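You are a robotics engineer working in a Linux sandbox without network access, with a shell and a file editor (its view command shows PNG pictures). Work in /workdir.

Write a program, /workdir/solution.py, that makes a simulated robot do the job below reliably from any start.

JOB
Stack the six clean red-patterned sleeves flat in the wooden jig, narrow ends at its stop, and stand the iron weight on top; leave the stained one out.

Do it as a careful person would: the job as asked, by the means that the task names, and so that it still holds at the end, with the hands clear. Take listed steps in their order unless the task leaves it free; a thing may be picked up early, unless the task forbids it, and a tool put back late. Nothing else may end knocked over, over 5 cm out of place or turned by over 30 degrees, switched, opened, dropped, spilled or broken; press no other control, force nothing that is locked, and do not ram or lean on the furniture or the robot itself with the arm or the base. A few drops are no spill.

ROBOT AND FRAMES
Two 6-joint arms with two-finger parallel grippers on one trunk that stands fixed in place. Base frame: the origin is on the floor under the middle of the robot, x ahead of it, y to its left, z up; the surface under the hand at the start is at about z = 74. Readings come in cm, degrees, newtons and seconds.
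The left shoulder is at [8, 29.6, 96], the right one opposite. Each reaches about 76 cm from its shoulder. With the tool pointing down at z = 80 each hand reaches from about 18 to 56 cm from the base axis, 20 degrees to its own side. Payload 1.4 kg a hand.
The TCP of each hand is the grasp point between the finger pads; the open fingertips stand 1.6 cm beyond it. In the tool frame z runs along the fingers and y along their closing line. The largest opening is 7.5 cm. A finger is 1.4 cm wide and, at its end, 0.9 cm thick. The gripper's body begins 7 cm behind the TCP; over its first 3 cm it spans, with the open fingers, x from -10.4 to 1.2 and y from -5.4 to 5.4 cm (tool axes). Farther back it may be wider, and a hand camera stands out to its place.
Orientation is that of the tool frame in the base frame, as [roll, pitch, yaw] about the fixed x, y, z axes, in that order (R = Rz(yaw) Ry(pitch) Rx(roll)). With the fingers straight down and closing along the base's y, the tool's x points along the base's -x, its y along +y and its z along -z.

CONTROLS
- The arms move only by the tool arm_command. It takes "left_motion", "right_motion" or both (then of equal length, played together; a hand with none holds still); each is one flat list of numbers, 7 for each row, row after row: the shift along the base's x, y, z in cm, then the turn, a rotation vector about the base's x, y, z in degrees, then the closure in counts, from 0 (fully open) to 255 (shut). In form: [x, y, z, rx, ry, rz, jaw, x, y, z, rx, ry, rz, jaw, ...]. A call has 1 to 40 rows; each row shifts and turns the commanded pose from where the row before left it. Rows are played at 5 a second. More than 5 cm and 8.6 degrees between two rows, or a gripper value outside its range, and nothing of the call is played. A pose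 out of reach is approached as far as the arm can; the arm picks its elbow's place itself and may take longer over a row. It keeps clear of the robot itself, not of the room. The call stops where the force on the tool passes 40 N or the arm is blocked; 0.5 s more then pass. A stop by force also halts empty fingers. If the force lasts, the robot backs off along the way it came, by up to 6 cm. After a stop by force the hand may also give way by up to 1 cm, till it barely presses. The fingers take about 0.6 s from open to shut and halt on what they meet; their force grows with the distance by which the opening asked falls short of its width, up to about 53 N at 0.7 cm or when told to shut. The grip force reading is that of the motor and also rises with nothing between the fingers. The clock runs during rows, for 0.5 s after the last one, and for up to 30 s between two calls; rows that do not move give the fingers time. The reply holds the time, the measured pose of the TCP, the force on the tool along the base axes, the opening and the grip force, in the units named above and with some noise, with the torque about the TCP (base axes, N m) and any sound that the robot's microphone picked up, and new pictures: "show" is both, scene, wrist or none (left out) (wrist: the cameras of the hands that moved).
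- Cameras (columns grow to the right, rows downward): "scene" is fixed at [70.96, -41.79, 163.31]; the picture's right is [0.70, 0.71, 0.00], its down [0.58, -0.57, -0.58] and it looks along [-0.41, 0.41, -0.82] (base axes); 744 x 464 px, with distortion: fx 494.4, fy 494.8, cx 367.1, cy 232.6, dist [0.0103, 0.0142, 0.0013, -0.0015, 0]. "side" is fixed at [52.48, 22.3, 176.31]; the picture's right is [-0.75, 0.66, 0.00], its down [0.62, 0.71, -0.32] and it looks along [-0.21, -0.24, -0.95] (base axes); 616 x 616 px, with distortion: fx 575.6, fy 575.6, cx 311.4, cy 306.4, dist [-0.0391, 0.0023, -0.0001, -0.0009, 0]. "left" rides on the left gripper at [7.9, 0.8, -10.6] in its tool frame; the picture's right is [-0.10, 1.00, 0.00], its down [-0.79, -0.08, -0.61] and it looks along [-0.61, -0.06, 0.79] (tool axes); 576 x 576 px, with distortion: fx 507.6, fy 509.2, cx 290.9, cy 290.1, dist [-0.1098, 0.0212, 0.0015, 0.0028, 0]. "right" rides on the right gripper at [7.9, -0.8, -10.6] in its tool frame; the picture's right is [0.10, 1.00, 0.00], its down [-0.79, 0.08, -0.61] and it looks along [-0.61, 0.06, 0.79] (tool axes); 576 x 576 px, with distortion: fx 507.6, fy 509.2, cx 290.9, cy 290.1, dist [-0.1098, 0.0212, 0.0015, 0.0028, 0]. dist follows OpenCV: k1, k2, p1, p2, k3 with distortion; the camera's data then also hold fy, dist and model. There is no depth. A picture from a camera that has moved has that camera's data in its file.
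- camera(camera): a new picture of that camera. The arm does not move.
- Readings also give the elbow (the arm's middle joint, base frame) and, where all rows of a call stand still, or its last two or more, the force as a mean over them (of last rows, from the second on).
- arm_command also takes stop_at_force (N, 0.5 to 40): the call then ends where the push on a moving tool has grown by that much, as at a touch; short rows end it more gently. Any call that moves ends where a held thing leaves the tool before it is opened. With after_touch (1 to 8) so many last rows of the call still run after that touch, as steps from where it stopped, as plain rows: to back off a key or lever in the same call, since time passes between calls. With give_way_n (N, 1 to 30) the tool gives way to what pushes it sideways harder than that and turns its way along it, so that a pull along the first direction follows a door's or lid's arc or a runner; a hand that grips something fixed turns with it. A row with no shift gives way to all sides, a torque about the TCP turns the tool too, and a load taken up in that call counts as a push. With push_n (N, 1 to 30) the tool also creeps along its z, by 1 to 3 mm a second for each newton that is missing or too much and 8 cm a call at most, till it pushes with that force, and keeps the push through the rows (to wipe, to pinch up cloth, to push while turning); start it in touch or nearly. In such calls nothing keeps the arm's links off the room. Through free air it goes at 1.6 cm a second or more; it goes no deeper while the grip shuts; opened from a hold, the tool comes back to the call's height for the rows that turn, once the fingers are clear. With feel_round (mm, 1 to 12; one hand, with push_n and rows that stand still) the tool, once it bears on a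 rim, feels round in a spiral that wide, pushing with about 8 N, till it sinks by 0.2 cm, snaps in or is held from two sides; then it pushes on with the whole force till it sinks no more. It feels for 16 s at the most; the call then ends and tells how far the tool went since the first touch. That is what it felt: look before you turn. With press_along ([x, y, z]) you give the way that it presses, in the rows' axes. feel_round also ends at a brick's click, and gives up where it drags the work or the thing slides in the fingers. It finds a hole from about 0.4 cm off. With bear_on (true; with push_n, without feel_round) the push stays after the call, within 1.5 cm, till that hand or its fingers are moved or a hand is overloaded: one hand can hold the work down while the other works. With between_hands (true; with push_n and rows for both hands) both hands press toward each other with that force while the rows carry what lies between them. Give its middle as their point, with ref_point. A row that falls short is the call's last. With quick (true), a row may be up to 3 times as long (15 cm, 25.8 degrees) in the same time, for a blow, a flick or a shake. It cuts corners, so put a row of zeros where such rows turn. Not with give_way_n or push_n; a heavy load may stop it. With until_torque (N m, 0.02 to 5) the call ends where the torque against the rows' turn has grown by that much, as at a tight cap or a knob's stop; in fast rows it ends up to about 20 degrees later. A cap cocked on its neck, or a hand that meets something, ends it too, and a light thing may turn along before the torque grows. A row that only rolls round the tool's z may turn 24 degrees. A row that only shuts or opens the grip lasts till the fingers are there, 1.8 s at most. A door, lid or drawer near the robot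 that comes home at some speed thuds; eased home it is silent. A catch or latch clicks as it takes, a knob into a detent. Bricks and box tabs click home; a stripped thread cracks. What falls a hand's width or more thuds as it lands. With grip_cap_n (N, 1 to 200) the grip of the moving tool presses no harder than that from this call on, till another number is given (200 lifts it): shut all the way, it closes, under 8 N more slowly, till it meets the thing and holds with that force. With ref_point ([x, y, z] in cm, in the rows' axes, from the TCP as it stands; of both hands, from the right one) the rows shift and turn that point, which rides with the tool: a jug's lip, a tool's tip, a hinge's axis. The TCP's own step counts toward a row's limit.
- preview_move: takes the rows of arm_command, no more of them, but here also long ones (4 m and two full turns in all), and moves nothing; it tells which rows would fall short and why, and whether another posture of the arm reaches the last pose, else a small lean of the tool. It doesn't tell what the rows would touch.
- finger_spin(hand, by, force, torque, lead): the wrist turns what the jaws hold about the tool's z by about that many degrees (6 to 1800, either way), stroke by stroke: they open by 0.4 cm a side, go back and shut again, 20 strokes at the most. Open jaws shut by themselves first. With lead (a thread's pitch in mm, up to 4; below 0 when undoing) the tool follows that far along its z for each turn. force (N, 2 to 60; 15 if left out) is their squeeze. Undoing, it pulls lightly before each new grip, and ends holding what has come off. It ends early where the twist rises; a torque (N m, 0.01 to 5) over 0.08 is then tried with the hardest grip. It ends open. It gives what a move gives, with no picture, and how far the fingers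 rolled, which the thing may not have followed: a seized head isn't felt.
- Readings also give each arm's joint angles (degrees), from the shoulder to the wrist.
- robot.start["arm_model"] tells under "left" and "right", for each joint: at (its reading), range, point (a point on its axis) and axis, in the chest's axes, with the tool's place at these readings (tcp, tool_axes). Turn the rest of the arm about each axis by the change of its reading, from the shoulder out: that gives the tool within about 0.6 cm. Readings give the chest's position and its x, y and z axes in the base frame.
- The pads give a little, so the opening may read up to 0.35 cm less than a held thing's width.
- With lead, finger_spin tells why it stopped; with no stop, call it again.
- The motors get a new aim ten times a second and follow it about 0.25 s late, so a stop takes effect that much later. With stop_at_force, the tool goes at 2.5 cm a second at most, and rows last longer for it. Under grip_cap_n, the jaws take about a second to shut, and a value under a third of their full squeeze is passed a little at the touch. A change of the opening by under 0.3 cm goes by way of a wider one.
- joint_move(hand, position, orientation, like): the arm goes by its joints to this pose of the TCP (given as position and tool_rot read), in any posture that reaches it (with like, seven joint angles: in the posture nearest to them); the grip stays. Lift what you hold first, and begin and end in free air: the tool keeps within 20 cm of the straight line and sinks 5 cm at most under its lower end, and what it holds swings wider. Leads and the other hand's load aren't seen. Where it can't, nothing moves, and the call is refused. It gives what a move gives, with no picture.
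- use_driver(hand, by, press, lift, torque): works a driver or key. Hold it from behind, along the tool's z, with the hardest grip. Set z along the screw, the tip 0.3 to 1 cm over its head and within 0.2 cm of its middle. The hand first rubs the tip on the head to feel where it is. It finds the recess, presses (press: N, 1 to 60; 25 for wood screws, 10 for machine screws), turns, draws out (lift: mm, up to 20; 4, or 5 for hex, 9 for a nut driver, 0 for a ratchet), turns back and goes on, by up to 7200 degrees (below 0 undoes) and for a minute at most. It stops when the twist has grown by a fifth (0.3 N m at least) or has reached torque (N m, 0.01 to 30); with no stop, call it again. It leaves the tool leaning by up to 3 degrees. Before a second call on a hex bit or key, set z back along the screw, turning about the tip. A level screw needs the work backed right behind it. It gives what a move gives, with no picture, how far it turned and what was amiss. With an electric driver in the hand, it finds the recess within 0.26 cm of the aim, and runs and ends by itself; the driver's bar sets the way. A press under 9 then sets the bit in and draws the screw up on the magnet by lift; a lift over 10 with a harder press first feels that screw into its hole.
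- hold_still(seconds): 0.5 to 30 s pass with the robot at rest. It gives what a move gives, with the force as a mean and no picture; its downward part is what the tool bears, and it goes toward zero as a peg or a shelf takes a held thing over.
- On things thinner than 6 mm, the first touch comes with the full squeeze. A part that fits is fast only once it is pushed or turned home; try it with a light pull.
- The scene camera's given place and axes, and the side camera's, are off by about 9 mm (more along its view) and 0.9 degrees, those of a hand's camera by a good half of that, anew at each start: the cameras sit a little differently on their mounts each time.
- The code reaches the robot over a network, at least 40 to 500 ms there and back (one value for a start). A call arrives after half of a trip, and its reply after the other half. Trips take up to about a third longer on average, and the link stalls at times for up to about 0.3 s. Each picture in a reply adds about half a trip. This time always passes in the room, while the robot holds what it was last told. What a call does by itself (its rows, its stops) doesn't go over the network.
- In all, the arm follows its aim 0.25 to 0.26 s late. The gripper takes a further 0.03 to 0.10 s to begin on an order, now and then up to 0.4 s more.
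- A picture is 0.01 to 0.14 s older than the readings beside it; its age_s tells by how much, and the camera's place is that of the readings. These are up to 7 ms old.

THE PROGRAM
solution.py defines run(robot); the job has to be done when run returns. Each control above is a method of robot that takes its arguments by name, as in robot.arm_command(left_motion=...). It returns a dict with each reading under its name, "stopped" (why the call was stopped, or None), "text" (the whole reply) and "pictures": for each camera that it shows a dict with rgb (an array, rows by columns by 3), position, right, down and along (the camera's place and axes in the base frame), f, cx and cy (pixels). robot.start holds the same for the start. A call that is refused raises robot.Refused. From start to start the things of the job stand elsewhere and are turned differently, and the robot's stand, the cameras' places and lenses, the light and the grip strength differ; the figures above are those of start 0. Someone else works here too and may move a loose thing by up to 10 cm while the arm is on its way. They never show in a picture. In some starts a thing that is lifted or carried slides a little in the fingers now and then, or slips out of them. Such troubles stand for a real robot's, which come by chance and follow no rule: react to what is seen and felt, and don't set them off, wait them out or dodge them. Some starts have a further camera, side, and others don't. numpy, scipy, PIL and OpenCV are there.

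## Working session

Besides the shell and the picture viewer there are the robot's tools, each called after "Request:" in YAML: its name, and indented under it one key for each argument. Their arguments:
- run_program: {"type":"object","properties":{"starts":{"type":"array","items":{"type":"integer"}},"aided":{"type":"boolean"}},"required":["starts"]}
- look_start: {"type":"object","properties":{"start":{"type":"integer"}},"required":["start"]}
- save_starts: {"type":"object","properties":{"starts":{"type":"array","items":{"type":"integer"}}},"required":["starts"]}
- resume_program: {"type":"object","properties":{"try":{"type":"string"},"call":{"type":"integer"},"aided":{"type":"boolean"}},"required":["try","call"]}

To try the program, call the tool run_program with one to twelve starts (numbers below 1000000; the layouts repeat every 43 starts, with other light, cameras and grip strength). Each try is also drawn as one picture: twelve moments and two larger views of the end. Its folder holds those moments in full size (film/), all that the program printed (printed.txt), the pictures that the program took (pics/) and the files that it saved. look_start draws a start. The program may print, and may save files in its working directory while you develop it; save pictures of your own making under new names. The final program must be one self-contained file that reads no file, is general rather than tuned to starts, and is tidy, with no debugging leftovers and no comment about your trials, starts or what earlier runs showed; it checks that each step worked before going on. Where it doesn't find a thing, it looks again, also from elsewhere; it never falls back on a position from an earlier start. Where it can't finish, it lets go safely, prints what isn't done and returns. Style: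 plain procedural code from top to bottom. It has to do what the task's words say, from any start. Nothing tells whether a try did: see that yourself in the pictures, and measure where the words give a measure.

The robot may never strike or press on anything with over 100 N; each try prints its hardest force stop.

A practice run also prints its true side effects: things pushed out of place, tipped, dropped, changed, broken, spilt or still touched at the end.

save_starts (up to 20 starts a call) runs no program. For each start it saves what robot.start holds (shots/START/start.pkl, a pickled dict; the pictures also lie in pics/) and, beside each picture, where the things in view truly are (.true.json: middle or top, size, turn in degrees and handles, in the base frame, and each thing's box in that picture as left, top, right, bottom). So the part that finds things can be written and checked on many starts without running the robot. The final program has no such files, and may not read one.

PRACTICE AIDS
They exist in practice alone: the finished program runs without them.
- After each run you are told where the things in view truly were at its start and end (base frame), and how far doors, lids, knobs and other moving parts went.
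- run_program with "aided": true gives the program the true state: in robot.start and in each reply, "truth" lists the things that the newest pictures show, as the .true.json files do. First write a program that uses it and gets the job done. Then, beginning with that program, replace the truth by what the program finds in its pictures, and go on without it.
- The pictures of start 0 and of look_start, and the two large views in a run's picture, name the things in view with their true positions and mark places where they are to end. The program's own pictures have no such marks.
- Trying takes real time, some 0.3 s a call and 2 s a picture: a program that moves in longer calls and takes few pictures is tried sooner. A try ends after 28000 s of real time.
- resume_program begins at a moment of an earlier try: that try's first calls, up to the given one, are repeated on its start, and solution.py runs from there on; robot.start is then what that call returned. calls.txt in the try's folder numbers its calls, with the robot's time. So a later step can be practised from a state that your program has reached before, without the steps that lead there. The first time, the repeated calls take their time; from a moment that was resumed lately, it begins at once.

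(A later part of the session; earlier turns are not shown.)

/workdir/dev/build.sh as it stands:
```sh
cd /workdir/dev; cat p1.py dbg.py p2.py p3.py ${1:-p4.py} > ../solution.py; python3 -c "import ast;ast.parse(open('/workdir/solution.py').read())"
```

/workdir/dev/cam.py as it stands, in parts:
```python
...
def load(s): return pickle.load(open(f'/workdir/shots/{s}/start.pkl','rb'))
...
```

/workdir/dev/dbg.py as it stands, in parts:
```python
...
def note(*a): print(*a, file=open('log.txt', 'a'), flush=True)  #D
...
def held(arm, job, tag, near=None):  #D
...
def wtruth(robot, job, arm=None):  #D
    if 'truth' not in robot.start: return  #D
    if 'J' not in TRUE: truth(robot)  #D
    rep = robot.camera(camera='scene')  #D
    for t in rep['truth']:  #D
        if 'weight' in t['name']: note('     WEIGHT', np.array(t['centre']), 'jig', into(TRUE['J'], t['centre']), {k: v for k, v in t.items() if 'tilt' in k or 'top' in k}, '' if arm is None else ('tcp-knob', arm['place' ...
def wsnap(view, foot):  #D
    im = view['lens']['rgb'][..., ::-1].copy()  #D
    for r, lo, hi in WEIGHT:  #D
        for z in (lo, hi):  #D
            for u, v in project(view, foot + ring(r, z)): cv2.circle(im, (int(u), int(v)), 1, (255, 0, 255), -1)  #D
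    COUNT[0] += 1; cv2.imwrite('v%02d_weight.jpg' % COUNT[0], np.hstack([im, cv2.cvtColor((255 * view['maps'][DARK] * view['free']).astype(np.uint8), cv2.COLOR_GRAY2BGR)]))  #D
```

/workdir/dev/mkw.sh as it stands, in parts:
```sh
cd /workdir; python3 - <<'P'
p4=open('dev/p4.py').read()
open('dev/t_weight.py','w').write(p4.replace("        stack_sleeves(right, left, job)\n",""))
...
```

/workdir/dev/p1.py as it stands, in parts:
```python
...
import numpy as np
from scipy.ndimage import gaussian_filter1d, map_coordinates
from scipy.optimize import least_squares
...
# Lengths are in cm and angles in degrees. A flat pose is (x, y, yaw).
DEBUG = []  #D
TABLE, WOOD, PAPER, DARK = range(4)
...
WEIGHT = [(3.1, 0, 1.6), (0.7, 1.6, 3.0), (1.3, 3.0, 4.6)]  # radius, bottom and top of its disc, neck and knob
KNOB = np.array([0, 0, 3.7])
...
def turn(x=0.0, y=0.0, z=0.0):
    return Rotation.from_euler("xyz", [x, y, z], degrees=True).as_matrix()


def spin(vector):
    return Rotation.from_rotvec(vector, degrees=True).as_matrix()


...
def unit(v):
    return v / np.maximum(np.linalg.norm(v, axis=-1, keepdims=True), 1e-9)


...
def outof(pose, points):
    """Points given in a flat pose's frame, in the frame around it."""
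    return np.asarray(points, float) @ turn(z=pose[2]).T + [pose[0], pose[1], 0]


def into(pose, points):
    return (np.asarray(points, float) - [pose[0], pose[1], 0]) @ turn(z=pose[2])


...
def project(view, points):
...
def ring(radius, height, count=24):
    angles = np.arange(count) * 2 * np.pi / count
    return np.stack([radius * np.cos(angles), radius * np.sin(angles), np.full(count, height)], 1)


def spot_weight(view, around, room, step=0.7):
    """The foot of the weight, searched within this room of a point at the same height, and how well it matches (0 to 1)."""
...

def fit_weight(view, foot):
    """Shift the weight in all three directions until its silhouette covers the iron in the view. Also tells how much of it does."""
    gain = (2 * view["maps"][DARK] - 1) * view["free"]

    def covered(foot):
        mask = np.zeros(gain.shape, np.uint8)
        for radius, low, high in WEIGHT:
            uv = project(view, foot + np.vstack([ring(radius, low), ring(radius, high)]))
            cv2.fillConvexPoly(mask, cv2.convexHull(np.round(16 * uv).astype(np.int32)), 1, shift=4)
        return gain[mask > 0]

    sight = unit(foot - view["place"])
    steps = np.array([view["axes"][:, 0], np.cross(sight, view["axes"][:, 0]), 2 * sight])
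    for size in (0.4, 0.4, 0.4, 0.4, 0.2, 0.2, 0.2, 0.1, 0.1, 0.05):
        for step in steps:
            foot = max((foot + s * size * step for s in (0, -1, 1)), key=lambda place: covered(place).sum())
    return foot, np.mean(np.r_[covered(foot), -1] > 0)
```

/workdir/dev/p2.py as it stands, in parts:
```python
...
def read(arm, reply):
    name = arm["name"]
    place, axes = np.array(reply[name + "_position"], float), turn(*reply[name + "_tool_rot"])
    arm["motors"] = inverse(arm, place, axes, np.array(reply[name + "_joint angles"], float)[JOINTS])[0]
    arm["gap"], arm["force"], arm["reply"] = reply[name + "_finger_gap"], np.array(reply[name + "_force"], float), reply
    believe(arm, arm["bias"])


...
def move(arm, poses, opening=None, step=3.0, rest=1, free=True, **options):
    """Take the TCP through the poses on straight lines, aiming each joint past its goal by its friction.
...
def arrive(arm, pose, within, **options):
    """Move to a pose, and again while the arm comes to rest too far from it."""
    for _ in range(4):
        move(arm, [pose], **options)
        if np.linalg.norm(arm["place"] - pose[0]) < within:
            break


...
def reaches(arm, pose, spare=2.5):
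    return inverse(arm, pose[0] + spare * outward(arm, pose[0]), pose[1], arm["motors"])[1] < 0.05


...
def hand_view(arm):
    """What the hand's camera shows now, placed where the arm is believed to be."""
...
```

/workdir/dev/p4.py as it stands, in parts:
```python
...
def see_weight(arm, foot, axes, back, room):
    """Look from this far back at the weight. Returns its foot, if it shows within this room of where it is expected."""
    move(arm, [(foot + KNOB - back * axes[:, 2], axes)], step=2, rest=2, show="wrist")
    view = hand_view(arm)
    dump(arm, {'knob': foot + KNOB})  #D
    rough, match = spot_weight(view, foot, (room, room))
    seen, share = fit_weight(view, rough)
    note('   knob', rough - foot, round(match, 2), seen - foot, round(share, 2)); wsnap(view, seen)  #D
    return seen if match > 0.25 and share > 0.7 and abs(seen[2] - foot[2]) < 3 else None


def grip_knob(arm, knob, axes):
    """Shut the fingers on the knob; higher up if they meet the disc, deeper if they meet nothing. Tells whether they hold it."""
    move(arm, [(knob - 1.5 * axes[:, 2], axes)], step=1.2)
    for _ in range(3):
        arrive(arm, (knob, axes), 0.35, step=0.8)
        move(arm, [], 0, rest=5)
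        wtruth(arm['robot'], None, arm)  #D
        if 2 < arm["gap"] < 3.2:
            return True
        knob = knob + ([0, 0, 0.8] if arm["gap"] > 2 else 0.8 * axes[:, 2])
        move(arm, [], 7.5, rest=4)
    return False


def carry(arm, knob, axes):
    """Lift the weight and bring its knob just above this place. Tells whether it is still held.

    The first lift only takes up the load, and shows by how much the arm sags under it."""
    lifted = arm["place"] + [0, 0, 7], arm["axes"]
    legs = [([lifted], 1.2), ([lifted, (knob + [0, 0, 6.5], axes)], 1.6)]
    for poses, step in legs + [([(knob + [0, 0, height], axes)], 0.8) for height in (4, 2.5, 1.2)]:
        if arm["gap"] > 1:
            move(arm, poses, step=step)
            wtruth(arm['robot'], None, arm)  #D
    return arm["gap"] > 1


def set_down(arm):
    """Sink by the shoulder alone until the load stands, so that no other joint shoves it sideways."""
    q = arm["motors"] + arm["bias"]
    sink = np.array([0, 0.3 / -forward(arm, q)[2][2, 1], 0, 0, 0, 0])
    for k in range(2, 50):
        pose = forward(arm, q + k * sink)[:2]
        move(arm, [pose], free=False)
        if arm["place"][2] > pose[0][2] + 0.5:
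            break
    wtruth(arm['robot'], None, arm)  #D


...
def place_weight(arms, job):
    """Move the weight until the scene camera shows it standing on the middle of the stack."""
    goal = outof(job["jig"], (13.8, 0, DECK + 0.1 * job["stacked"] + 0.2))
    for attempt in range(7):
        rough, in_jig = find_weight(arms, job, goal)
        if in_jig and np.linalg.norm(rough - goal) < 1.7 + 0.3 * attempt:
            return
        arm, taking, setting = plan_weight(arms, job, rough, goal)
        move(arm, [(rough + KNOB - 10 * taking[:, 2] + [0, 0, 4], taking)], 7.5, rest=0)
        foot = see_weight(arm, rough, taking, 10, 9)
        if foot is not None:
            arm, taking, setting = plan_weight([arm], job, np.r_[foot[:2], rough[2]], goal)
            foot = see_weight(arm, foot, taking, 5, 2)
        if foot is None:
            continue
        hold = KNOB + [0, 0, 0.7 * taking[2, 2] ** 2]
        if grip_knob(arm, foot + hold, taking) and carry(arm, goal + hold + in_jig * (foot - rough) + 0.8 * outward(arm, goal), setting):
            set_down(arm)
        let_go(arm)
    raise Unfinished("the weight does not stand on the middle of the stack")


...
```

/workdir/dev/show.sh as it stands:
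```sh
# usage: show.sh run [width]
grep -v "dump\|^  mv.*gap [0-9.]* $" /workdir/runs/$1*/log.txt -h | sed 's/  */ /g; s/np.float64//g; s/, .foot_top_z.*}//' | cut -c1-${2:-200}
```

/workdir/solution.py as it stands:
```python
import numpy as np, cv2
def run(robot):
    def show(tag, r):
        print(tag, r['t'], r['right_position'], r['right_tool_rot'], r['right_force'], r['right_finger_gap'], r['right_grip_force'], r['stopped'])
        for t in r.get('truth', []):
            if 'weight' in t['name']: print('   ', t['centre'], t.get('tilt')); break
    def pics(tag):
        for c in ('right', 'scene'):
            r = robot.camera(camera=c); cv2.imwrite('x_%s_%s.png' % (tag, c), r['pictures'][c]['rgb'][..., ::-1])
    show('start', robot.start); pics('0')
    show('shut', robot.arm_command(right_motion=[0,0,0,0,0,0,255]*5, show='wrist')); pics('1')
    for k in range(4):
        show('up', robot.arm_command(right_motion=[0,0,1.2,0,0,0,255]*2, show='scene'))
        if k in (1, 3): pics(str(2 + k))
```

View /workdir/dev/a.png

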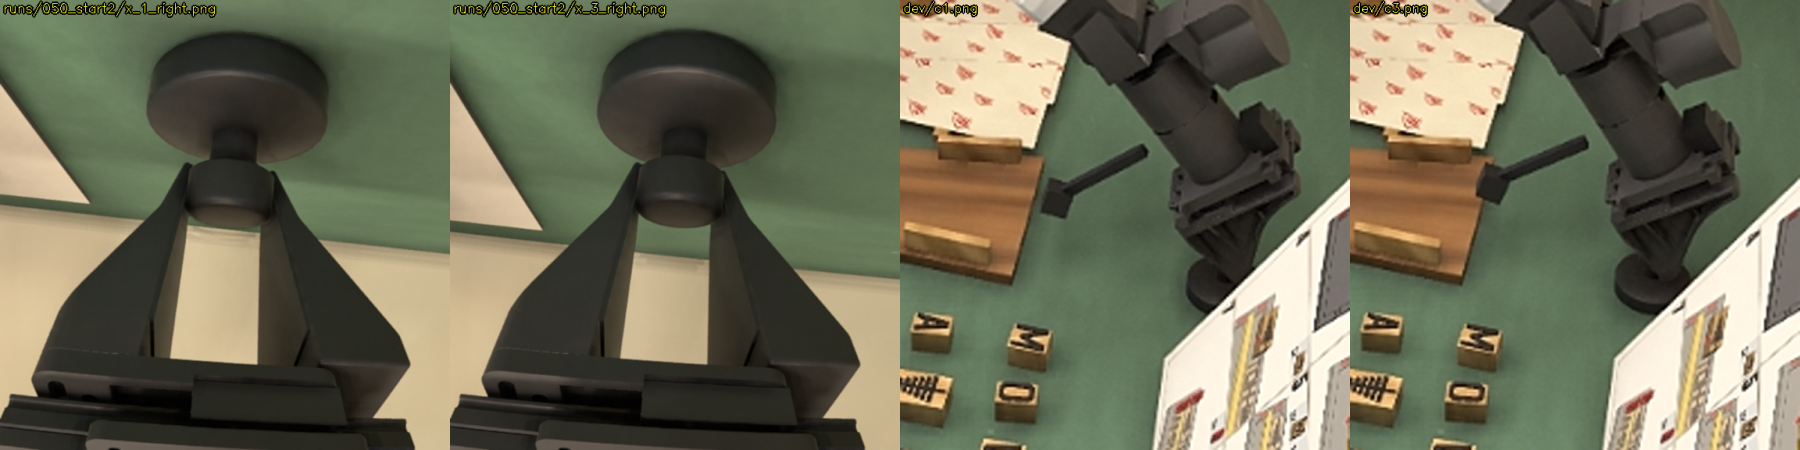

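```bash
cd /workdir; python3 - <<'E'
p=open('dev/p1.py').read()
old=p[p.index('def fit_weight'):]
new='''def fit_weight(view, foot):
    """Shift and tilt the weight until its silhouette covers the iron in the view. Returns its knob and the share that is iron."""
    gain = (2 * view["maps"][DARK] - 1) * view["free"]

    def covered(pose):
        mask = np.zeros(gain.shape, np.uint8)
        for radius, low, high in WEIGHT:
            uv = project(view, pose[:3] + (np.vstack([ring(radius, low), ring(radius, high)]) - KNOB / 3) @ turn(*pose[3:]).T)
            cv2.fillConvexPoly(mask, cv2.convexHull(np.round(16 * uv).astype(np.int32)), 1, shift=4)
        return gain[mask > 0]

    pose, sight = np.r_[foot + KNOB / 3, 0, 0], unit(foot - view["place"])
    steps = block_diag([view["axes"][:, 0], np.cross(sight, view["axes"][:, 0]), 2 * sight], 20 * np.eye(2))
    for size in (0.4, 0.4, 0.4, 0.4, 0.4, 0.2, 0.2, 0.2, 0.2, 0.1, 0.1, 0.05):
        for step in steps:
            pose = max((pose + s * size * step for s in (0, -1, 1)), key=lambda pose: covered(pose).sum() * (1 - 0.001 * np.hypot(*pose[3:])))
    if DEBUG: TILT[:] = pose  #D
    return pose[:3] + turn(*pose[3:]) @ KNOB * 2 / 3, np.mean(np.r_[covered(pose), -1] > 0)
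'''
p=p.replace(old,new).replace("from scipy.ndimage","from scipy.linalg import block_diag\nfrom scipy.ndimage").replace("DEBUG = []  #D","DEBUG, TILT = [], []  #D")
open('dev/p1.py','w').write(p)
E
sh dev/build.sh; cat > dev/wfit.py <<'E'
import sys,pickle,glob,time; sys.path.insert(0,'/workdir')
from solution import *
import solution as S
ims=[]
for f in sorted(glob.glob('/workdir/runs/04[79]_*/d*.pkl')):
    a,j=pickle.load(open(f,'rb'))
    if 'knob' not in j: continue
    view=hand_view(a); foot=j['knob']-KNOB
    r,m=spot_weight(view,foot,(9,9)); t=time.process_time(); k,sh=fit_weight(view,r)
    print(f[14:], round(m,2), (k-KNOB-foot).round(2), np.round(S.TILT[3:],1), round(sh,2), round(time.process_time()-t,2))
    if 'start4' in f:
        im=view['lens']['rgb'][...,::-1].copy(); pose=np.array(S.TILT)
        for rad,lo,hi in WEIGHT:
            for z in (lo,hi):
                for u,v in project(view,pose[:3]+(ring(rad,z)-KNOB/3)@turn(*pose[3:]).T): cv2.circle(im,(int(u),int(v)),2,(255,0,255),-1)
        ims.append(im[:330])
cv2.imwrite('/workdir/dev/a.png',np.vstack([np.hstack(ims[:3]),np.hstack(ims[3:6])]))
E
cd /tmp && python3 /workdir/dev/wfit.py
```

```text
047_start11/d03.pkl 0.69 [0.32 1.53 0.16] [-2.  2.] 0.94 0.07
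047_start11/d04.pkl 0.66 [-0.14  0.09  0.01] [0. 0.] 0.93 0.07
047_start5/d03.pkl 0.75 [0.68 3.59 0.87] [-6. 26.] 0.91 0.07
047_start5/d04.pkl 0.52 [ 0.17 -0.08 -0.67] [1. 0.] 0.96 0.07
047_start5/d05.pkl 0.73 [0.58 3.66 1.21] [ 3. -1.] 0.96 0.07
047_start5/d06.pkl 0.51 [ 0.27 -0.15 -0.53] [1. 0.] 0.95 0.07
047_start5/d07.pkl 0.74 [0.91 3.08 0.72] [-6. 26.] 0.92 0.06
047_start5/d08.pkl 0.52 [ 0.15 -0.28 -0.53] [1. 1.] 0.94 0.07
049_start11/d03.pkl 0.69 [ 0.81  1.98 -0.1 ] [0. 1.] 0.96 0.06
049_start11/d04.pkl 0.65 [-0.14  0.16  0.05] [0. 0.] 0.93 0.07
049_start14/d03.pkl 0.76 [ 1.5   1.94 -0.83] [0. 0.] 0.97 0.07
049_start14/d04.pkl 0.59 [-0.42  0.03  0.11] [0. 0.] 0.95 0.07
049_start18/d03.pkl 0.74 [-0.23  2.37  0.68] [1. 0.] 0.97 0.07
049_start18/d04.pkl 0.71 [-0.5  -0.   -0.42] [1. 0.] 0.96 0.07
049_start2/d03.pkl 0.83 [1.17 1.74 0.12] [0. 4.] 0.99 0.06
049_start2/d04.pkl 0.72 [-0.57  0.37  0.25] [1. 2.] 0.98 0.07
049_start2/d05.pkl 0.83 [1.42 2.55 0.01] [0. 0.] 0.99 0.06
049_start2/d06.pkl 0.8 [-0.42  0.38  0.05] [1. 1.] 0.98 0.07
049_start2/d07.pkl 0.82 [ 1.46  2.31 -0.33] [0. 2.] 1.0 0.07
049_start2/d08.pkl 0.8 [-0.61  0.09  0.43] [1. 2.] 0.99 0.07
049_start29/d03.pkl 0.96 [ 0.89  0.04 -0.89] [0. 2.] 0.99 0.07
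049_start29/d04.pkl 0.84 [0.06 0.3  0.21] [0. 3.] 0.99 0.07
049_start4/d03.pkl 0.79 [ 0.77  2.53 -0.1 ] [0. 0.] 0.99 0.07
049_start4/d04.pkl 0.7 [-0.77 -0.44  0.44] [-1.  2.] 0.97 0.07
049_start4/d05.pkl 0.72 [-0.38  0.96  1.48] [  0. -12.] 0.97 0.07
049_start4/d06.pkl 0.83 [-0.99  0.02  0.08] [  4. -14.] 0.97 0.07
049_start4/d07.pkl 0.82 [ 0.29  0.25 -0.06] [-1.  1.] 0.99 0.06
049_start4/d08.pkl 0.8 [-0.44 -0.02  0.32] [ 4. -3.] 0.98 0.07
049_start5/d03.pkl 0.7 [0.36 2.65 1.06] [-4. 25.] 0.91 0.06
049_start5/d04.pkl 0.53 [ 1.6   0.53 -1.44] [-12.  32.] 0.93 0.07
049_start9/d03.pkl 0.72 [ 0.85  0.57 -0.13] [0. 3.] 0.97 0.06
049_start9/d04.pkl 0.68 [-0.48  0.03  0.  ] [0. 0.] 0.96 0.07
```

View /workdir/dev/a.png

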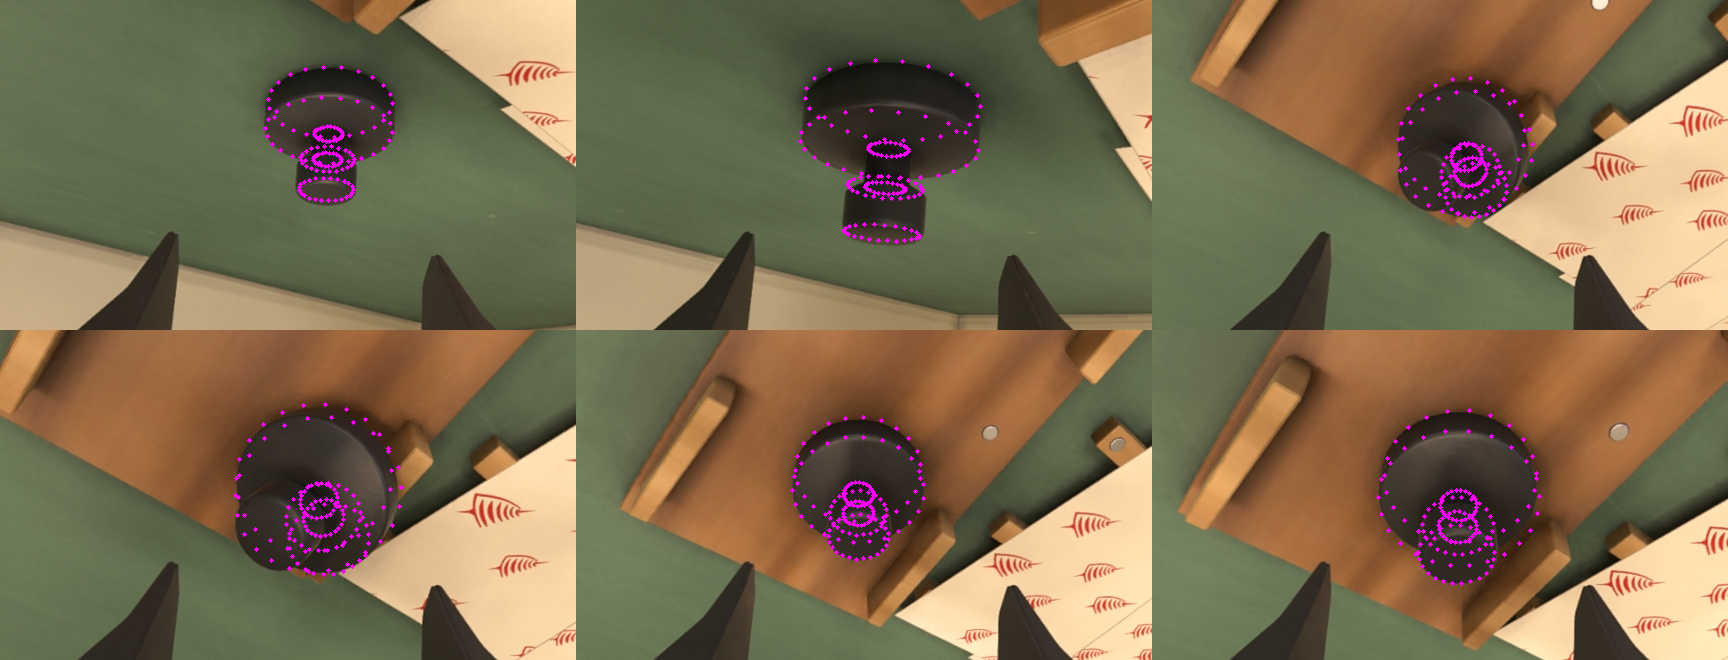

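```bash
cd /workdir; python3 - <<'E'
p=open('dev/p1.py').read()
old=p[p.index('def fit_weight'):]
new='''def fit_weight(view, foot):
    """Shift the weight, upright or leaning on something, until its silhouette covers the iron in the view.

    Returns its knob, and the share of the silhouette that is iron."""
    gain = (2 * view["maps"][DARK] - 1) * view["free"]

    def covered(middle, axes):
        mask = np.zeros(gain.shape, np.uint8)
        for radius, low, high in WEIGHT:
            uv = project(view, middle + (np.vstack([ring(radius, low), ring(radius, high)]) - KNOB / 3) @ axes.T)
            cv2.fillConvexPoly(mask, cv2.convexHull(np.round(16 * uv).astype(np.int32)), 1, shift=4)
        return gain[mask > 0]

    sight, best = unit(foot - view["place"]), (-np.inf, None, 0)
    steps = np.array([view["axes"][:, 0], np.cross(sight, view["axes"][:, 0]), 2 * sight])
    for tilt in [np.zeros(3), *ring(28, 0, 12)]:
        middle, axes = foot + KNOB / 3, spin(tilt)
        for size, step in itertools.product((0.4, 0.4, 0.4, 0.4, 0.2, 0.2, 0.2, 0.1, 0.1, 0.05), steps):
            middle = max((middle + s * size * step for s in (0, -1, 1)), key=lambda middle: covered(middle, axes).sum())
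        pixels = covered(middle, axes)
        if DEBUG: TILT.append((pixels.sum(), tilt, middle))  #D
        score = pixels.sum() * (0.975 if tilt.any() else 1)
        if score > best[0]:
            best = score, middle + axes @ KNOB * 2 / 3, (pixels > 0).sum() / (len(pixels) + 1)
    return best[1:]
'''
p=p.replace(old,new).replace("from scipy.linalg import block_diag\n","")
open('dev/p1.py','w').write(p)
p=open('dev/wfit.py').read()
p=p.replace("r,m=spot","S.TILT.clear(); r,m=spot").replace("np.round(S.TILT[3:],1)","(max(t[0] for t in S.TILT[1:])/S.TILT[0][0]).round(3)")
p=p.replace("pose=np.array(S.TILT)","b=max(S.TILT,key=lambda t:t[0]*(0.975 if t[1].any() else 1))").replace("pose[:3]+(ring(rad,z)-KNOB/3)@turn(*pose[3:]).T","b[2]+(ring(rad,z)-KNOB/3)@spin(b[1]).T")
open('dev/wfit.py','w').write(p)
E
sh dev/build.sh; cd /tmp && python3 /workdir/dev/wfit.py
```

```text
047_start11/d03.pkl 0.69 [ 0.99  2.19 -0.14] 0.846 0.96 0.36
047_start11/d04.pkl 0.66 [-0.14  0.09  0.01] 0.851 0.93 0.36
047_start5/d03.pkl 0.75 [0.28 3.48 1.32] 0.878 0.95 0.35
047_start5/d04.pkl 0.52 [ 0.02 -0.16 -0.59] 0.825 0.95 0.37
047_start5/d05.pkl 0.73 [-0.01  3.45  1.34] 0.879 0.94 0.35
047_start5/d06.pkl 0.51 [ 0.27 -0.11 -0.53] 0.827 0.95 0.36
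047_start5/d07.pkl 0.74 [-0.13  2.74  1.36] 0.893 0.94 0.35
047_start5/d08.pkl 0.52 [ 0.37 -0.11 -0.59] 0.821 0.95 0.37
049_start11/d03.pkl 0.69 [ 0.93  2.07 -0.17] 0.843 0.96 0.35
049_start11/d04.pkl 0.65 [-0.14  0.16  0.05] 0.803 0.93 0.36
049_start14/d03.pkl 0.76 [ 1.5   1.94 -0.83] 0.816 0.97 0.35
049_start14/d04.pkl 0.59 [-0.42  0.03  0.11] 0.811 0.95 0.38
049_start18/d03.pkl 0.74 [-0.23  2.41  0.68] 0.823 0.97 0.4
049_start18/d04.pkl 0.71 [-0.5   0.04 -0.42] 0.834 0.96 0.36
049_start2/d03.pkl 0.83 [ 1.25  1.78 -0.03] 0.869 0.99 0.35
049_start2/d04.pkl 0.72 [-0.63  0.42  0.29] 0.851 0.98 0.36
049_start2/d05.pkl 0.83 [1.42 2.55 0.01] 0.862 0.99 0.37
049_start2/d06.pkl 0.8 [-0.39  0.44 -0.02] 0.869 0.98 0.39
049_start2/d07.pkl 0.82 [ 1.37  2.31 -0.32] 0.91 0.99 0.35
049_start2/d08.pkl 0.8 [-0.61  0.09  0.37] 0.871 0.98 0.36
049_start29/d03.pkl 0.96 [ 0.75  0.03 -0.81] 0.972 0.99 0.37
049_start29/d04.pkl 0.84 [-0.09  0.3   0.32] 0.946 0.98 0.39
049_start4/d03.pkl 0.79 [ 0.77  2.53 -0.1 ] 0.827 0.99 0.35
049_start4/d04.pkl 0.7 [-0.73 -0.34  0.38] 0.818 0.96 0.36
049_start4/d05.pkl 0.72 [ 0.25 -0.43  1.22] 1.043 0.97 0.36
049_start4/d06.pkl 0.83 [-0.34 -1.18 -0.18] 1.062 0.97 0.4
049_start4/d07.pkl 0.82 [0.24 0.19 0.05] 0.967 0.99 0.35
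049_start4/d08.pkl 0.8 [-0.16  0.2   0.06] 0.988 0.99 0.36
049_start5/d03.pkl 0.7 [-0.01  2.55  1.45] 0.892 0.94 0.35
049_start5/d04.pkl 0.53 [ 0.24 -0.09 -0.53] 0.832 0.95 0.37
049_start9/d03.pkl 0.72 [ 1.12  0.6  -0.23] 0.814 0.96 0.36
049_start9/d04.pkl 0.68 [-0.48  0.03  0.  ] 0.856 0.96 0.36
```

View /workdir/dev/a.png

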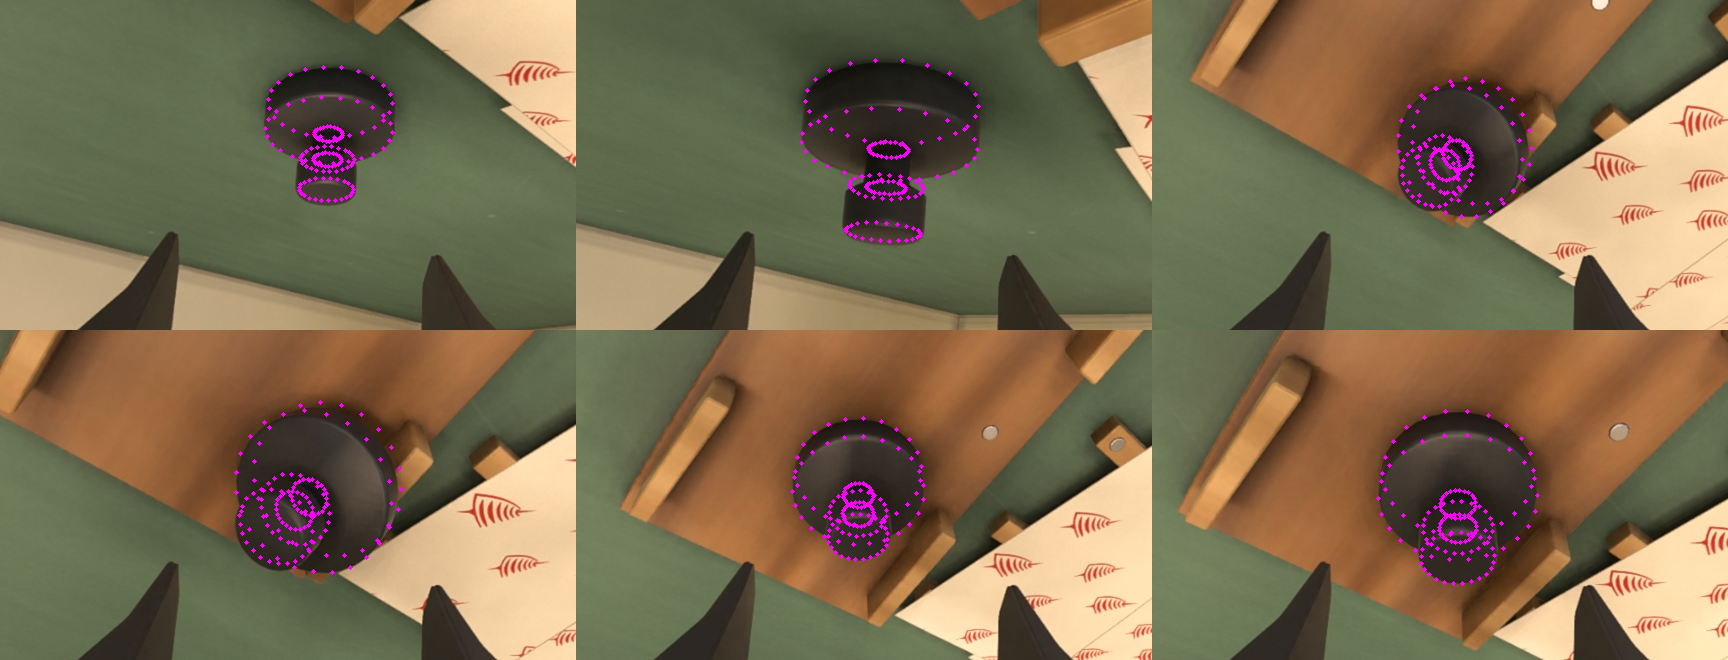

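```bash
cd /workdir; python3 - <<'E'
p=open('dev/p4.py').read()
old=p[p.index('    rough, match = spot_weight(view, foot, (room, room))'):p.index('def set_down')]
new='''    rough, match = spot_weight(view, foot, (room, room))
    knob, share = fit_weight(view, rough)
    note('   knob', rough - foot, round(match, 2), knob - KNOB - foot, round(share, 2)); wsnap(view, knob - KNOB)  #D
    return knob - KNOB if match > 0.25 and share > 0.7 and abs(knob - KNOB - foot)[2] < 4 else None


def grip_knob(arm, knob, axes):
    """Shut the fingers on the knob. Tells whether they hold it."""
    move(arm, [(knob - 1.5 * axes[:, 2], axes)], step=1.2)
    arrive(arm, (knob, axes), 0.35, step=0.8)
    move(arm, [], 0, rest=5)
    wtruth(arm['robot'], None, arm)  #D
    return 2 < arm["gap"] < 3.3


def carry(arm, job, knob, axes):
    """Bring the held knob just above this place, low and if possible through the jig's open end. Tells whether it is still held.

    The first lift only takes up the load, and shows by how much the arm sags under it."""
    place, taking = arm["place"], arm["axes"]
    gate = outof(job["jig"], (32, 0, knob[2] + 3.5)), taking
    by_gate = into(job["jig"], place)[0] > 28 and reaches(arm, gate)
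    legs = [([(place + [0, 0, 7], taking)], 1.2), ([(place + [0, 0, 5.5], taking)] + [gate] * by_gate + [(knob + [0, 0, 4], axes)], 1.6)]
    for poses, step in legs + [([(knob + [0, 0, height], axes)], 0.8) for height in (2.5, 1.2)]:
        if arm["gap"] > 1:
            move(arm, poses, step=step)
            wtruth(arm['robot'], None, arm)  #D
    return arm["gap"] > 1


'''
p=p.replace(old,new).replace("carry(arm, goal + hold","carry(arm, job, goal + hold")
p=p.replace("for attempt in range(7):","for attempt in range(10):").replace("< 1.7 + 0.3 * attempt","< 1.7 + 0.2 * attempt")
open('dev/p4.py','w').write(p)
E
sh dev/build.sh
```

```text
(no output)
```

Request:
run_program:
  starts: [2,4]
  aided: true

```text
start 2: the program ran to its end; ended at 429 s after 195 calls; force stops 0; side effects: none; picture: runs/051_start2/film.png
truly, at the start (base frame, cm): red-patterned sleeve middle [33.4, 34.2, 75.0]; red-patterned sleeve middle [33.7, 26.9, 75.0]; red-patterned sleeve middle [34.0, 20.1, 75.0]; red-patterned sleeve middle [33.4, 12.9, 75.0]; red-patterned sleeve middle [34.0, -1.1, 75.0]; red-patterned sleeve middle [33.4, -8.2, 75.0]; round iron weight middle [64.8, -29.9, 76.3], turned -159.0 degrees; stained red-patterned sleeve middle [33.7, 6.1, 75.0]; red locking key middle [23.5, -42.0, 75.0], turned -83.0 degrees; red locking key middle [31.5, -42.0, 75.0], turned -98.0 degrees; steel printing frame middle [26.0, -59.5, 74.9], turned -90.0 degrees; spit picture block middle [42.8, -46.5, 75.2], turned -2.0 degrees; letter r block middle [42.8, -53.0, 75.2], turned -96.0 degrees; letter a block middle [42.8, -40.0, 75.2], turned -87.0 degrees; letter o block middle [50.5, -45.6, 75.2], turned -85.0 degrees; letter a block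 middle [50.5, -51.1, 75.2], turned 88.0 degrees
truly, at the end (base frame, cm): red-patterned sleeve middle [33.4, 34.2, 75.0]; red-patterned sleeve middle [33.7, 26.9, 75.0]; red-patterned sleeve middle [34.0, 20.3, 75.0]; red-patterned sleeve middle [33.5, -24.5, 75.4]; red-patterned sleeve middle [33.4, -24.9, 75.3]; red-patterned sleeve middle [33.5, -24.5, 75.2]; round iron weight middle [64.8, -29.9, 76.3], turned -159.0 degrees; stained red-patterned sleeve middle [32.4, -8.6, 75.0]
Not done: stacking the clean sleeves and standing the weight on them, because sleeve 5 of the row is not found.

start 4: the program crashed; ended at 471 s after 294 calls; force stops 0; side effects: stack weight is still touched; picture: runs/051_start4/film.png
truly, at the start (base frame, cm): red-patterned sleeve middle [38.4, 49.2, 75.0]; red-patterned sleeve middle [38.7, 41.9, 75.0]; red-patterned sleeve middle [39.0, 35.1, 75.0]; red-patterned sleeve middle [38.4, 27.9, 75.0]; red-patterned sleeve middle [39.0, 13.9, 75.0]; red-patterned sleeve middle [38.4, 6.8, 75.0]; round iron weight middle [58.3, 2.4, 76.3], turned 34.0 degrees; steel printing frame middle [31.0, -44.5, 74.9], turned -90.0 degrees; red locking key middle [28.5, -27.0, 75.0], turned -83.0 degrees; red locking key middle [36.5, -27.0, 75.0], turned -98.0 degrees; stained red-patterned sleeve middle [38.7, 21.1, 75.0]; letter r block middle [47.8, -38.0, 75.2], turned -96.0 degrees; spit picture block middle [47.8, -31.5, 75.2], turned -2.0 degrees; letter a block middle [47.8, -25.0, 75.2], turned -87.0 degrees; letter a block middle [55.5, -36.1, 75.2], turned 88.0 degrees; letter s block middle [55.5, -41.7, 75.2], turned -93.0 degrees
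truly, at the end (base frame, cm): red-patterned sleeve middle [38.7, -9.5, 75.6]; red-patterned sleeve middle [38.5, -9.4, 75.5]; red-patterned sleeve middle [38.5, -9.7, 75.4]; red-patterned sleeve middle [38.5, -9.9, 75.3]; red-patterned sleeve middle [38.5, -9.3, 75.2]; round iron weight middle [58.3, 2.4, 76.3], turned 34.0 degrees; stained red-patterned sleeve middle [40.7, 20.9, 75.0]; letter m block middle [55.5, -25.0, 75.2], turned -94.0 degrees; letter a block middle [47.8, -25.0, 75.2], turned -87.0 degrees; letter o block middle [55.5, -30.6, 75.2], turned -85.0 degrees; spit picture block middle [47.8, -31.5, 75.2], turned -2.0 degrees; red locking key middle [36.5, -27.0, 75.0], turned -98.0 degrees; letter a block middle [55.5, -36.1, 75.2], turned 88.0 degrees; letter r block middle [47.8, -38.0, 75.2], turned -96.0 degrees; red locking key middle [28.5, -27.0, 75.0], turned -83.0 degrees
Traceback (most recent call last):
  File "solution.py", line 996, in run
    place_weight((right, left), job)
    ~~~~~~~~~~~~^^^^^^^^^^^^^^^^^^^^
  File "solution.py", line 974, in place_weight
    if grip_knob(arm, foot + hold, taking) and carry(arm, job, goal + hold + in_jig * (foot - rough) + 0.8 * outward(arm, goal), setting):
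                                               ~~~~~^^^^^^^^^^^^^^^^^^^^^^^^^^^^^^^^^^^^^^^^^^^^^^^^^^^^^^^^^^^^^^^^^^^^^^^^^^^^^^^^^^^^^
  File "solution.py", line 929, in carry
    legs = [([(place + [0, 0, 7], taking)], 1.2), ([(place + [0, 0, 5.5], taking)] + [gate] * by_gate + [(knob + [0, 0, 4], axes)], 1.6)]
                                                                                     ~~~~~~~^~~~~~~~~
TypeError: can't multiply sequence by non-int of type 'numpy.bool'
```

```bash
cd /workdir; sed -i 's/\[gate\] \* by_gate/[gate] * int(by_gate)/' dev/p4.py; sh dev/show.sh 051_start2 190 | grep -v -E "slid|touch|short|HELD before" | tail -90; grep -c stopped runs/051_start*/log.txt
```

```text
 HELD low 0.13 tip [15.3 -3.3 2.4] NF [0.1 2.2 0.2] NN [ 0.3 -3.3 1.5] WN [27.2 -5.2 1.8] WF [26.6 6.5 0.2] C [13.9 0.1 1. ]
 cam [ 0. 0. -0.] [ 0.24 0.35 -0.47 1.14 -0.36 -0.24] 93 0.94
 TRUE laid [ 0.2 -0.6 2.4] z0.3
 cam [ 0. 0. -0.] [-0.41 -0.75 0.12 0.3 0.88 0.67] 292 0.94
 faults [0.02 0.11 0.02 0.16] [12 12 13 16] [-0.1 -0.1 -0.1 -0.1 -0.1 -0.1 -0.2 -0.2 -0.2]
SLEEVE 1
 cam [ 0. 0. -0.] [ 0.16 -0.14 0.37 -0.49 -0.23 -0.66] 127 1.02
 sleeve 1 [ 0.32 23.45 -0.98] [ 0. 0.08 -0. -0.33 0.01 -0.2 ] 140 [1.02 0.99] blot 0.0
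 shut 15.26 [14.87 -2.19 1.39] 0.14
 HELD low 0.14 tip [15. -3.4 2.6] NF [0.5 1.8 0.3] NN [ 0.7 -3.5 2. ] WN [27.4 -6. 2.7] WF [27.2 5.7 0.3] C [14.3 -0.4 1.4]
 cam [ 0. 0. -0.] [ 0.01 -0.19 0.28 -0.54 0.33 0.46] 142 0.97
 TRUE laid [ 0.4 -0.6 0.4] z0.5 [ 0.1 -0.6 2.4] z0.3
 cam [ 0. 0. -0.] [-0.29 -0.45 -0. 0.23 0.47 0.29] 407 0.93
 faults [0.04 0.1 0.2 0.15] [11 11 13 16] [0.3 0.3 0.3 0.3 0.3 0.3 0.3 0.3 0.3]
 drag [-0.95 -0. 0. ] (14, 0, 0) (0, -8, (-1.0))
 TRUE nudged [-0.1 -0.5 0. ] z2.2 [-0.1 -0.5 1.9] z0.3
 cam [ 0. 0. -0.] [-0.05 0.08 -0.04 -0.25 0.25 0.1 ] 400 0.92
 faults [0.12 0.11 0.12 0.14] [12 11 13 16] [-0.2 -0.2 -0.2 -0.3 -0.3 -0.3 -0.4 -0.3 -0.4]
SLEEVE 2
 cam [0. 3. 4.] [-0.15 0.19 -0.9 3.36 -0.36 0.69] 62 1.07
 sleeve 2 [ 0.11 32.35 0.6 ] [ 0.13 -0.06 0.06 -0.42 0.8 -0.02] 116 [1.04 1.01] blot 7.8125
 drag [-0.77 -8.1 -0.6 ] [11.23 -1.5 0. ] (0, -8, (-50.25248825154689))
 TRUE dragged s[-2. 21.7 4.5] z0.1 [-0.1 37.6 -0.6] z0.1 [ 0.5 44.5 0.2] z0.1 [ 0.2 51.5 -0.6] z0.1 [-0.1 58.5 0.6] z0.1
 cam [ 0. 0. -0.] [-0.87 -1.75 -0. 1. 0.19 -0.19] 254 0.98
 sleeve 2 [-2.05 21.77 4.34] [-0.02 -0.19 0.04 0.36 -0.06 0.12] 300 [1. 1.02] blot 9.125
 drag [ 0.14 -5.8 -4.34] [12.72 -1.49 0. ] (0, -8, (-61.65337578745745))
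 TRUE dragged s[-1.1 15.8 0.4] z0.1 [-0.1 37.6 -0.6] z0.1 [ 0.5 44.5 0.2] z0.1 [ 0.2 51.5 -0.6] z0.1 [-0.1 58.5 0.6] z0.1
 cam [ 0. 0. -0.] [-0.07 0.15 0.13 0.05 0.23 -0.19] 263 0.92
 sleeve 2 [-1.23 15.86 0.28] [ 0.01 -0.12 -0.03 0.19 0.02 -0.04] 303 [0.91 1.01] blot 11.125
SLEEVE 3
 cam [ 0. 0. -0.] [ 0.63 -0.1 -0.01 -1.73 -0.19 -1.02] 128 1.0
 sleeve 3 [-0.24 38.09 -1.34] [-0. -0.02 -0. 0. -0.02 0.02] 154 [1.03 0.99] blot 0.0
 shut 15.44 [15.3 -2.16 1.52] 0.07
 HELD low 0.07 tip [15. -3.3 2.5] NF [-0. 2.8 0.2] NN [-0. -2.6 1.6] WN [26.8 -5.7 2.3] WF [26.8 6.1 0.3] C [13.7 0.2 1.2]
 cam [ 0. 0. -0.] [-0.13 0.02 -0.03 0.05 -0.03 -0.15] 81 0.89
 cam [ 0. 0. -0.] [-0.16 0.03 -0.03 0.03 -0.07 -0.2 ] 81 0.89
 cam [ 2.5 -0.5 4. ] [ 1.03 -0.1 -0.01 2.63 7.56 3.45] 75 0.52
 TRUE laid [-0.1 -0.5 0.4] z0.5 [-0.1 -0.5 1.9] z0.3 [-0.1 0.1 -0.4] z0.5
 cam [ 0. 0. -0.] [-0.26 -0.46 -0.01 0.28 0.71 0.25] 374 0.9
 faults [0.1 0.06 0.2 0.1 ] [11 10 13 16] [-0.5 -0.5 -0.4 -0.4 -0.4 -0.4 -0.4 -0.3 -0.3]
SLEEVE 4
 cam [ 0. 0. -0.] [ 0.69 -0.19 0.07 -1.72 -0.45 -1.15] 122 1.0
 sleeve 4 [ 0.43 44.93 0.37] [-0. -0.01 -0.01 0.01 -0.02 0.01] 155 [1.01 0.99] blot 0.0
 shut 10.32 [10.86 -7.43 14.65] 0.0
 cam [ 0. 0. -0.] [-0.17 0.02 -0.28 -0.35 -0.97 0.07] 58 1.02
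 sleeve 4 [ 0.63 44.75 1.21] [-0.04 0.01 -0.07 0.05 -0.28 0. ] 59 [1.02 1. ] blot 0.0
 shut 8.51 [11.45 -5.5 11.66] 0.0
 cam [ 0. 0. -0.] [ 0.16 0.21 0.15 0.03 1.31 -0.23] 105 1.05
 sleeve 4 [ 0.47 45.18 0.42] [ 0.01 0.05 0.01 -0.06 0.08 -0.05] 107 [1.05 1. ] blot 0.0
 shut 1.14 [ 1.69 -20.67 8.24] 0.02
 cam [ 0. 0. -0.] [0. 0. 0. 0. 0. 0.] 0 0.0
 cam [ 1.5 1.5 -0. ] [-0.16 -0.01 -0.12 -0.05 0.19 0.05] 1 0.02
 cam [ 3.5 -2.5 4. ] [ 2.49 -0.09 0.02 -0.79 7.71 -3.21] 13 0.12
 sleeve 4 [-1.73 48.58 -4.1 ] [-0.01 -0.01 -0.03 0.03 0.02 -0.03] 1 [0.01 0.27] blot 0.0
 cam [ 0. 0. -0.] [-0.42 -0.1 -0.19 -0.71 -0.32 -0.1 ] 29 1.04
 cam [-0.6 -1.2 -0. ] [ 0.12 0.24 -0.24 0.98 -0.65 0.65] 27 0.84
 cam [-0.5 0.5 -0. ] [ 0.06 -0.09 -0.45 -0.92 -0.94 -0.3 ] 25 0.93
 sleeve 4 [-4.3 46.09 -0.22] [-0.38 -0.09 -0.15 -0.74 -0.07 0. ] 29 [1.07 0.97] blot 0.0
 shut 20.29 [ 17.31 -11.26 13.5 ] 0.01
 cam [ 0. 0. -0.] [0. 0. 0. 0. 0. 0.] 0 0.0
 cam [ 1.5 1.5 -0. ] [0. 0. 0. 0. 0. 0.] 0 0.0
 cam [5. 5. 4.] [0. 0. 0. 0. 0. 0.] 0 0.0
 sleeve 4 [ -6.52 47.04 -12.22] [0. 0. 0. 0. 0. 0.] 0 [0. 0.] blot 0.0
 cam [ 0. 0. -0.] [-0.16 -0.02 -0.3 -0.19 0.99 0.03] 8 0.67
 cam [-1.5 0. -0. ] [ 0.01 -0. 0.02 0.07 -0.06 -0.04] 8 0.67
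 cam [-3.5 1. 4. ] [ 0.19 -0.03 0.38 1.31 -1.44 -0.76] 7 0.58
 sleeve 4 [ 1.67 51.81 -13.55] [ 0.01 0.05 0.07 0.88 -0.28 -0.35] 0 [0. 0.75] blot 0.0
 cam [ 0. 0. -0.] [ 0.06 0.04 0.11 -0.35 -0.39 0.35] 11 0.92
 cam [ 0.6 -0.3 -0. ] [-0.02 0.03 -0.02 -0.4 0.07 0.34] 10 0.83
 cam [1. 5. 4.] [-0.09 -0.12 -0.13 1.01 0.5 -1.03] 10 0.83
 sleeve 4 [-0.24 41.09 7.41] [ 0.07 -0.13 0.04 -1.48 -0.58 0.55] 10 [0.83 1. ] blot 0.0
 shut 3.86 [ 2.46 -12.43 31.69] 0.01
 cam [ 0. 0. -0.] [-0.73 1.24 -2.12 2.15 -1.36 -2.22] 295 0.82
 cam [-0.6 1.5 -0. ] [-0.67 0.2 -2.84 1.31 -3.08 -2.32] 272 0.81
 cam [-1.5 2.5 -4. ] [-0.01 -0.68 -3.28 0.97 -4.01 1.7 ] 269 0.81
 sleeve 4 [ 0.45 45.44 -2.66] [-0.26 0.2 -0.47 -0.33 -0.92 -0.08] 294 [0.83 0.75] blot 0.0
 shut 40.7 [ 40.23 -28. 63.48] 0.0
 cam [ 0. 0. -0.] [0. 0. 0. 0. 0. 0.] 0 0.0
 cam [ 1.5 1.5 -0. ] [0. 0. 0. 0. 0. 0.] 0 0.0
 cam [5. 5. 4.] [0. 0. 0. 0. 0. 0.] 0 0.0
 sleeve 4 [ -1.65 46.38 -14.66] [0. 0. 0. 0. 0. 0.] 0 [0. 0.] blot 0.0
 cam [ 0. 0. -0.] [0. 0. 0. 0. 0. 0.] 0 0.0
 cam [ 1.5 1.5 -0. ] [0. 0. 0. 0. 0. 0.] 0 0.0
 cam [5. 5. 4.] [0. 0. 0. 0. 0. 0.] 0 0.0
 sleeve 4 [ -3.2 45.86 -34.66] [0. 0. 0. 0. 0. 0.] 0 [0. 0.] blot 0.0
 cam [ 0. 0. -0.] [0. 0. 0. 0. 0. 0.] 0 0.0
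 cam [ 1.5 1.5 -0. ] [0. 0. 0. 0. 0. 0.] 0 0.0
 cam [5. 5. 4.] [0. 0. 0. 0. 0. 0.] 0 0.0
 sleeve 4 [ -5.22 42.32 -47.66] [0. 0. 0. 0. 0. 0.] 0 [0. 0.] blot 0.0
 TRUE end [-0.1 -0.5 0.4] z0.5 [-0.1 -0.5 1.9] z0.3 [-0.1 0.1 -0.4] z0.5 s[-1.1 15.8 0.4] z0.1 [ 0.5 44.5 1.3] z0.1 [ 0.2 51.5 -0.6] z0.1 [-0.1 58.5 0.6] z0.1
runs/051_start2/log.txt:0
runs/051_start4/log.txt:0
```

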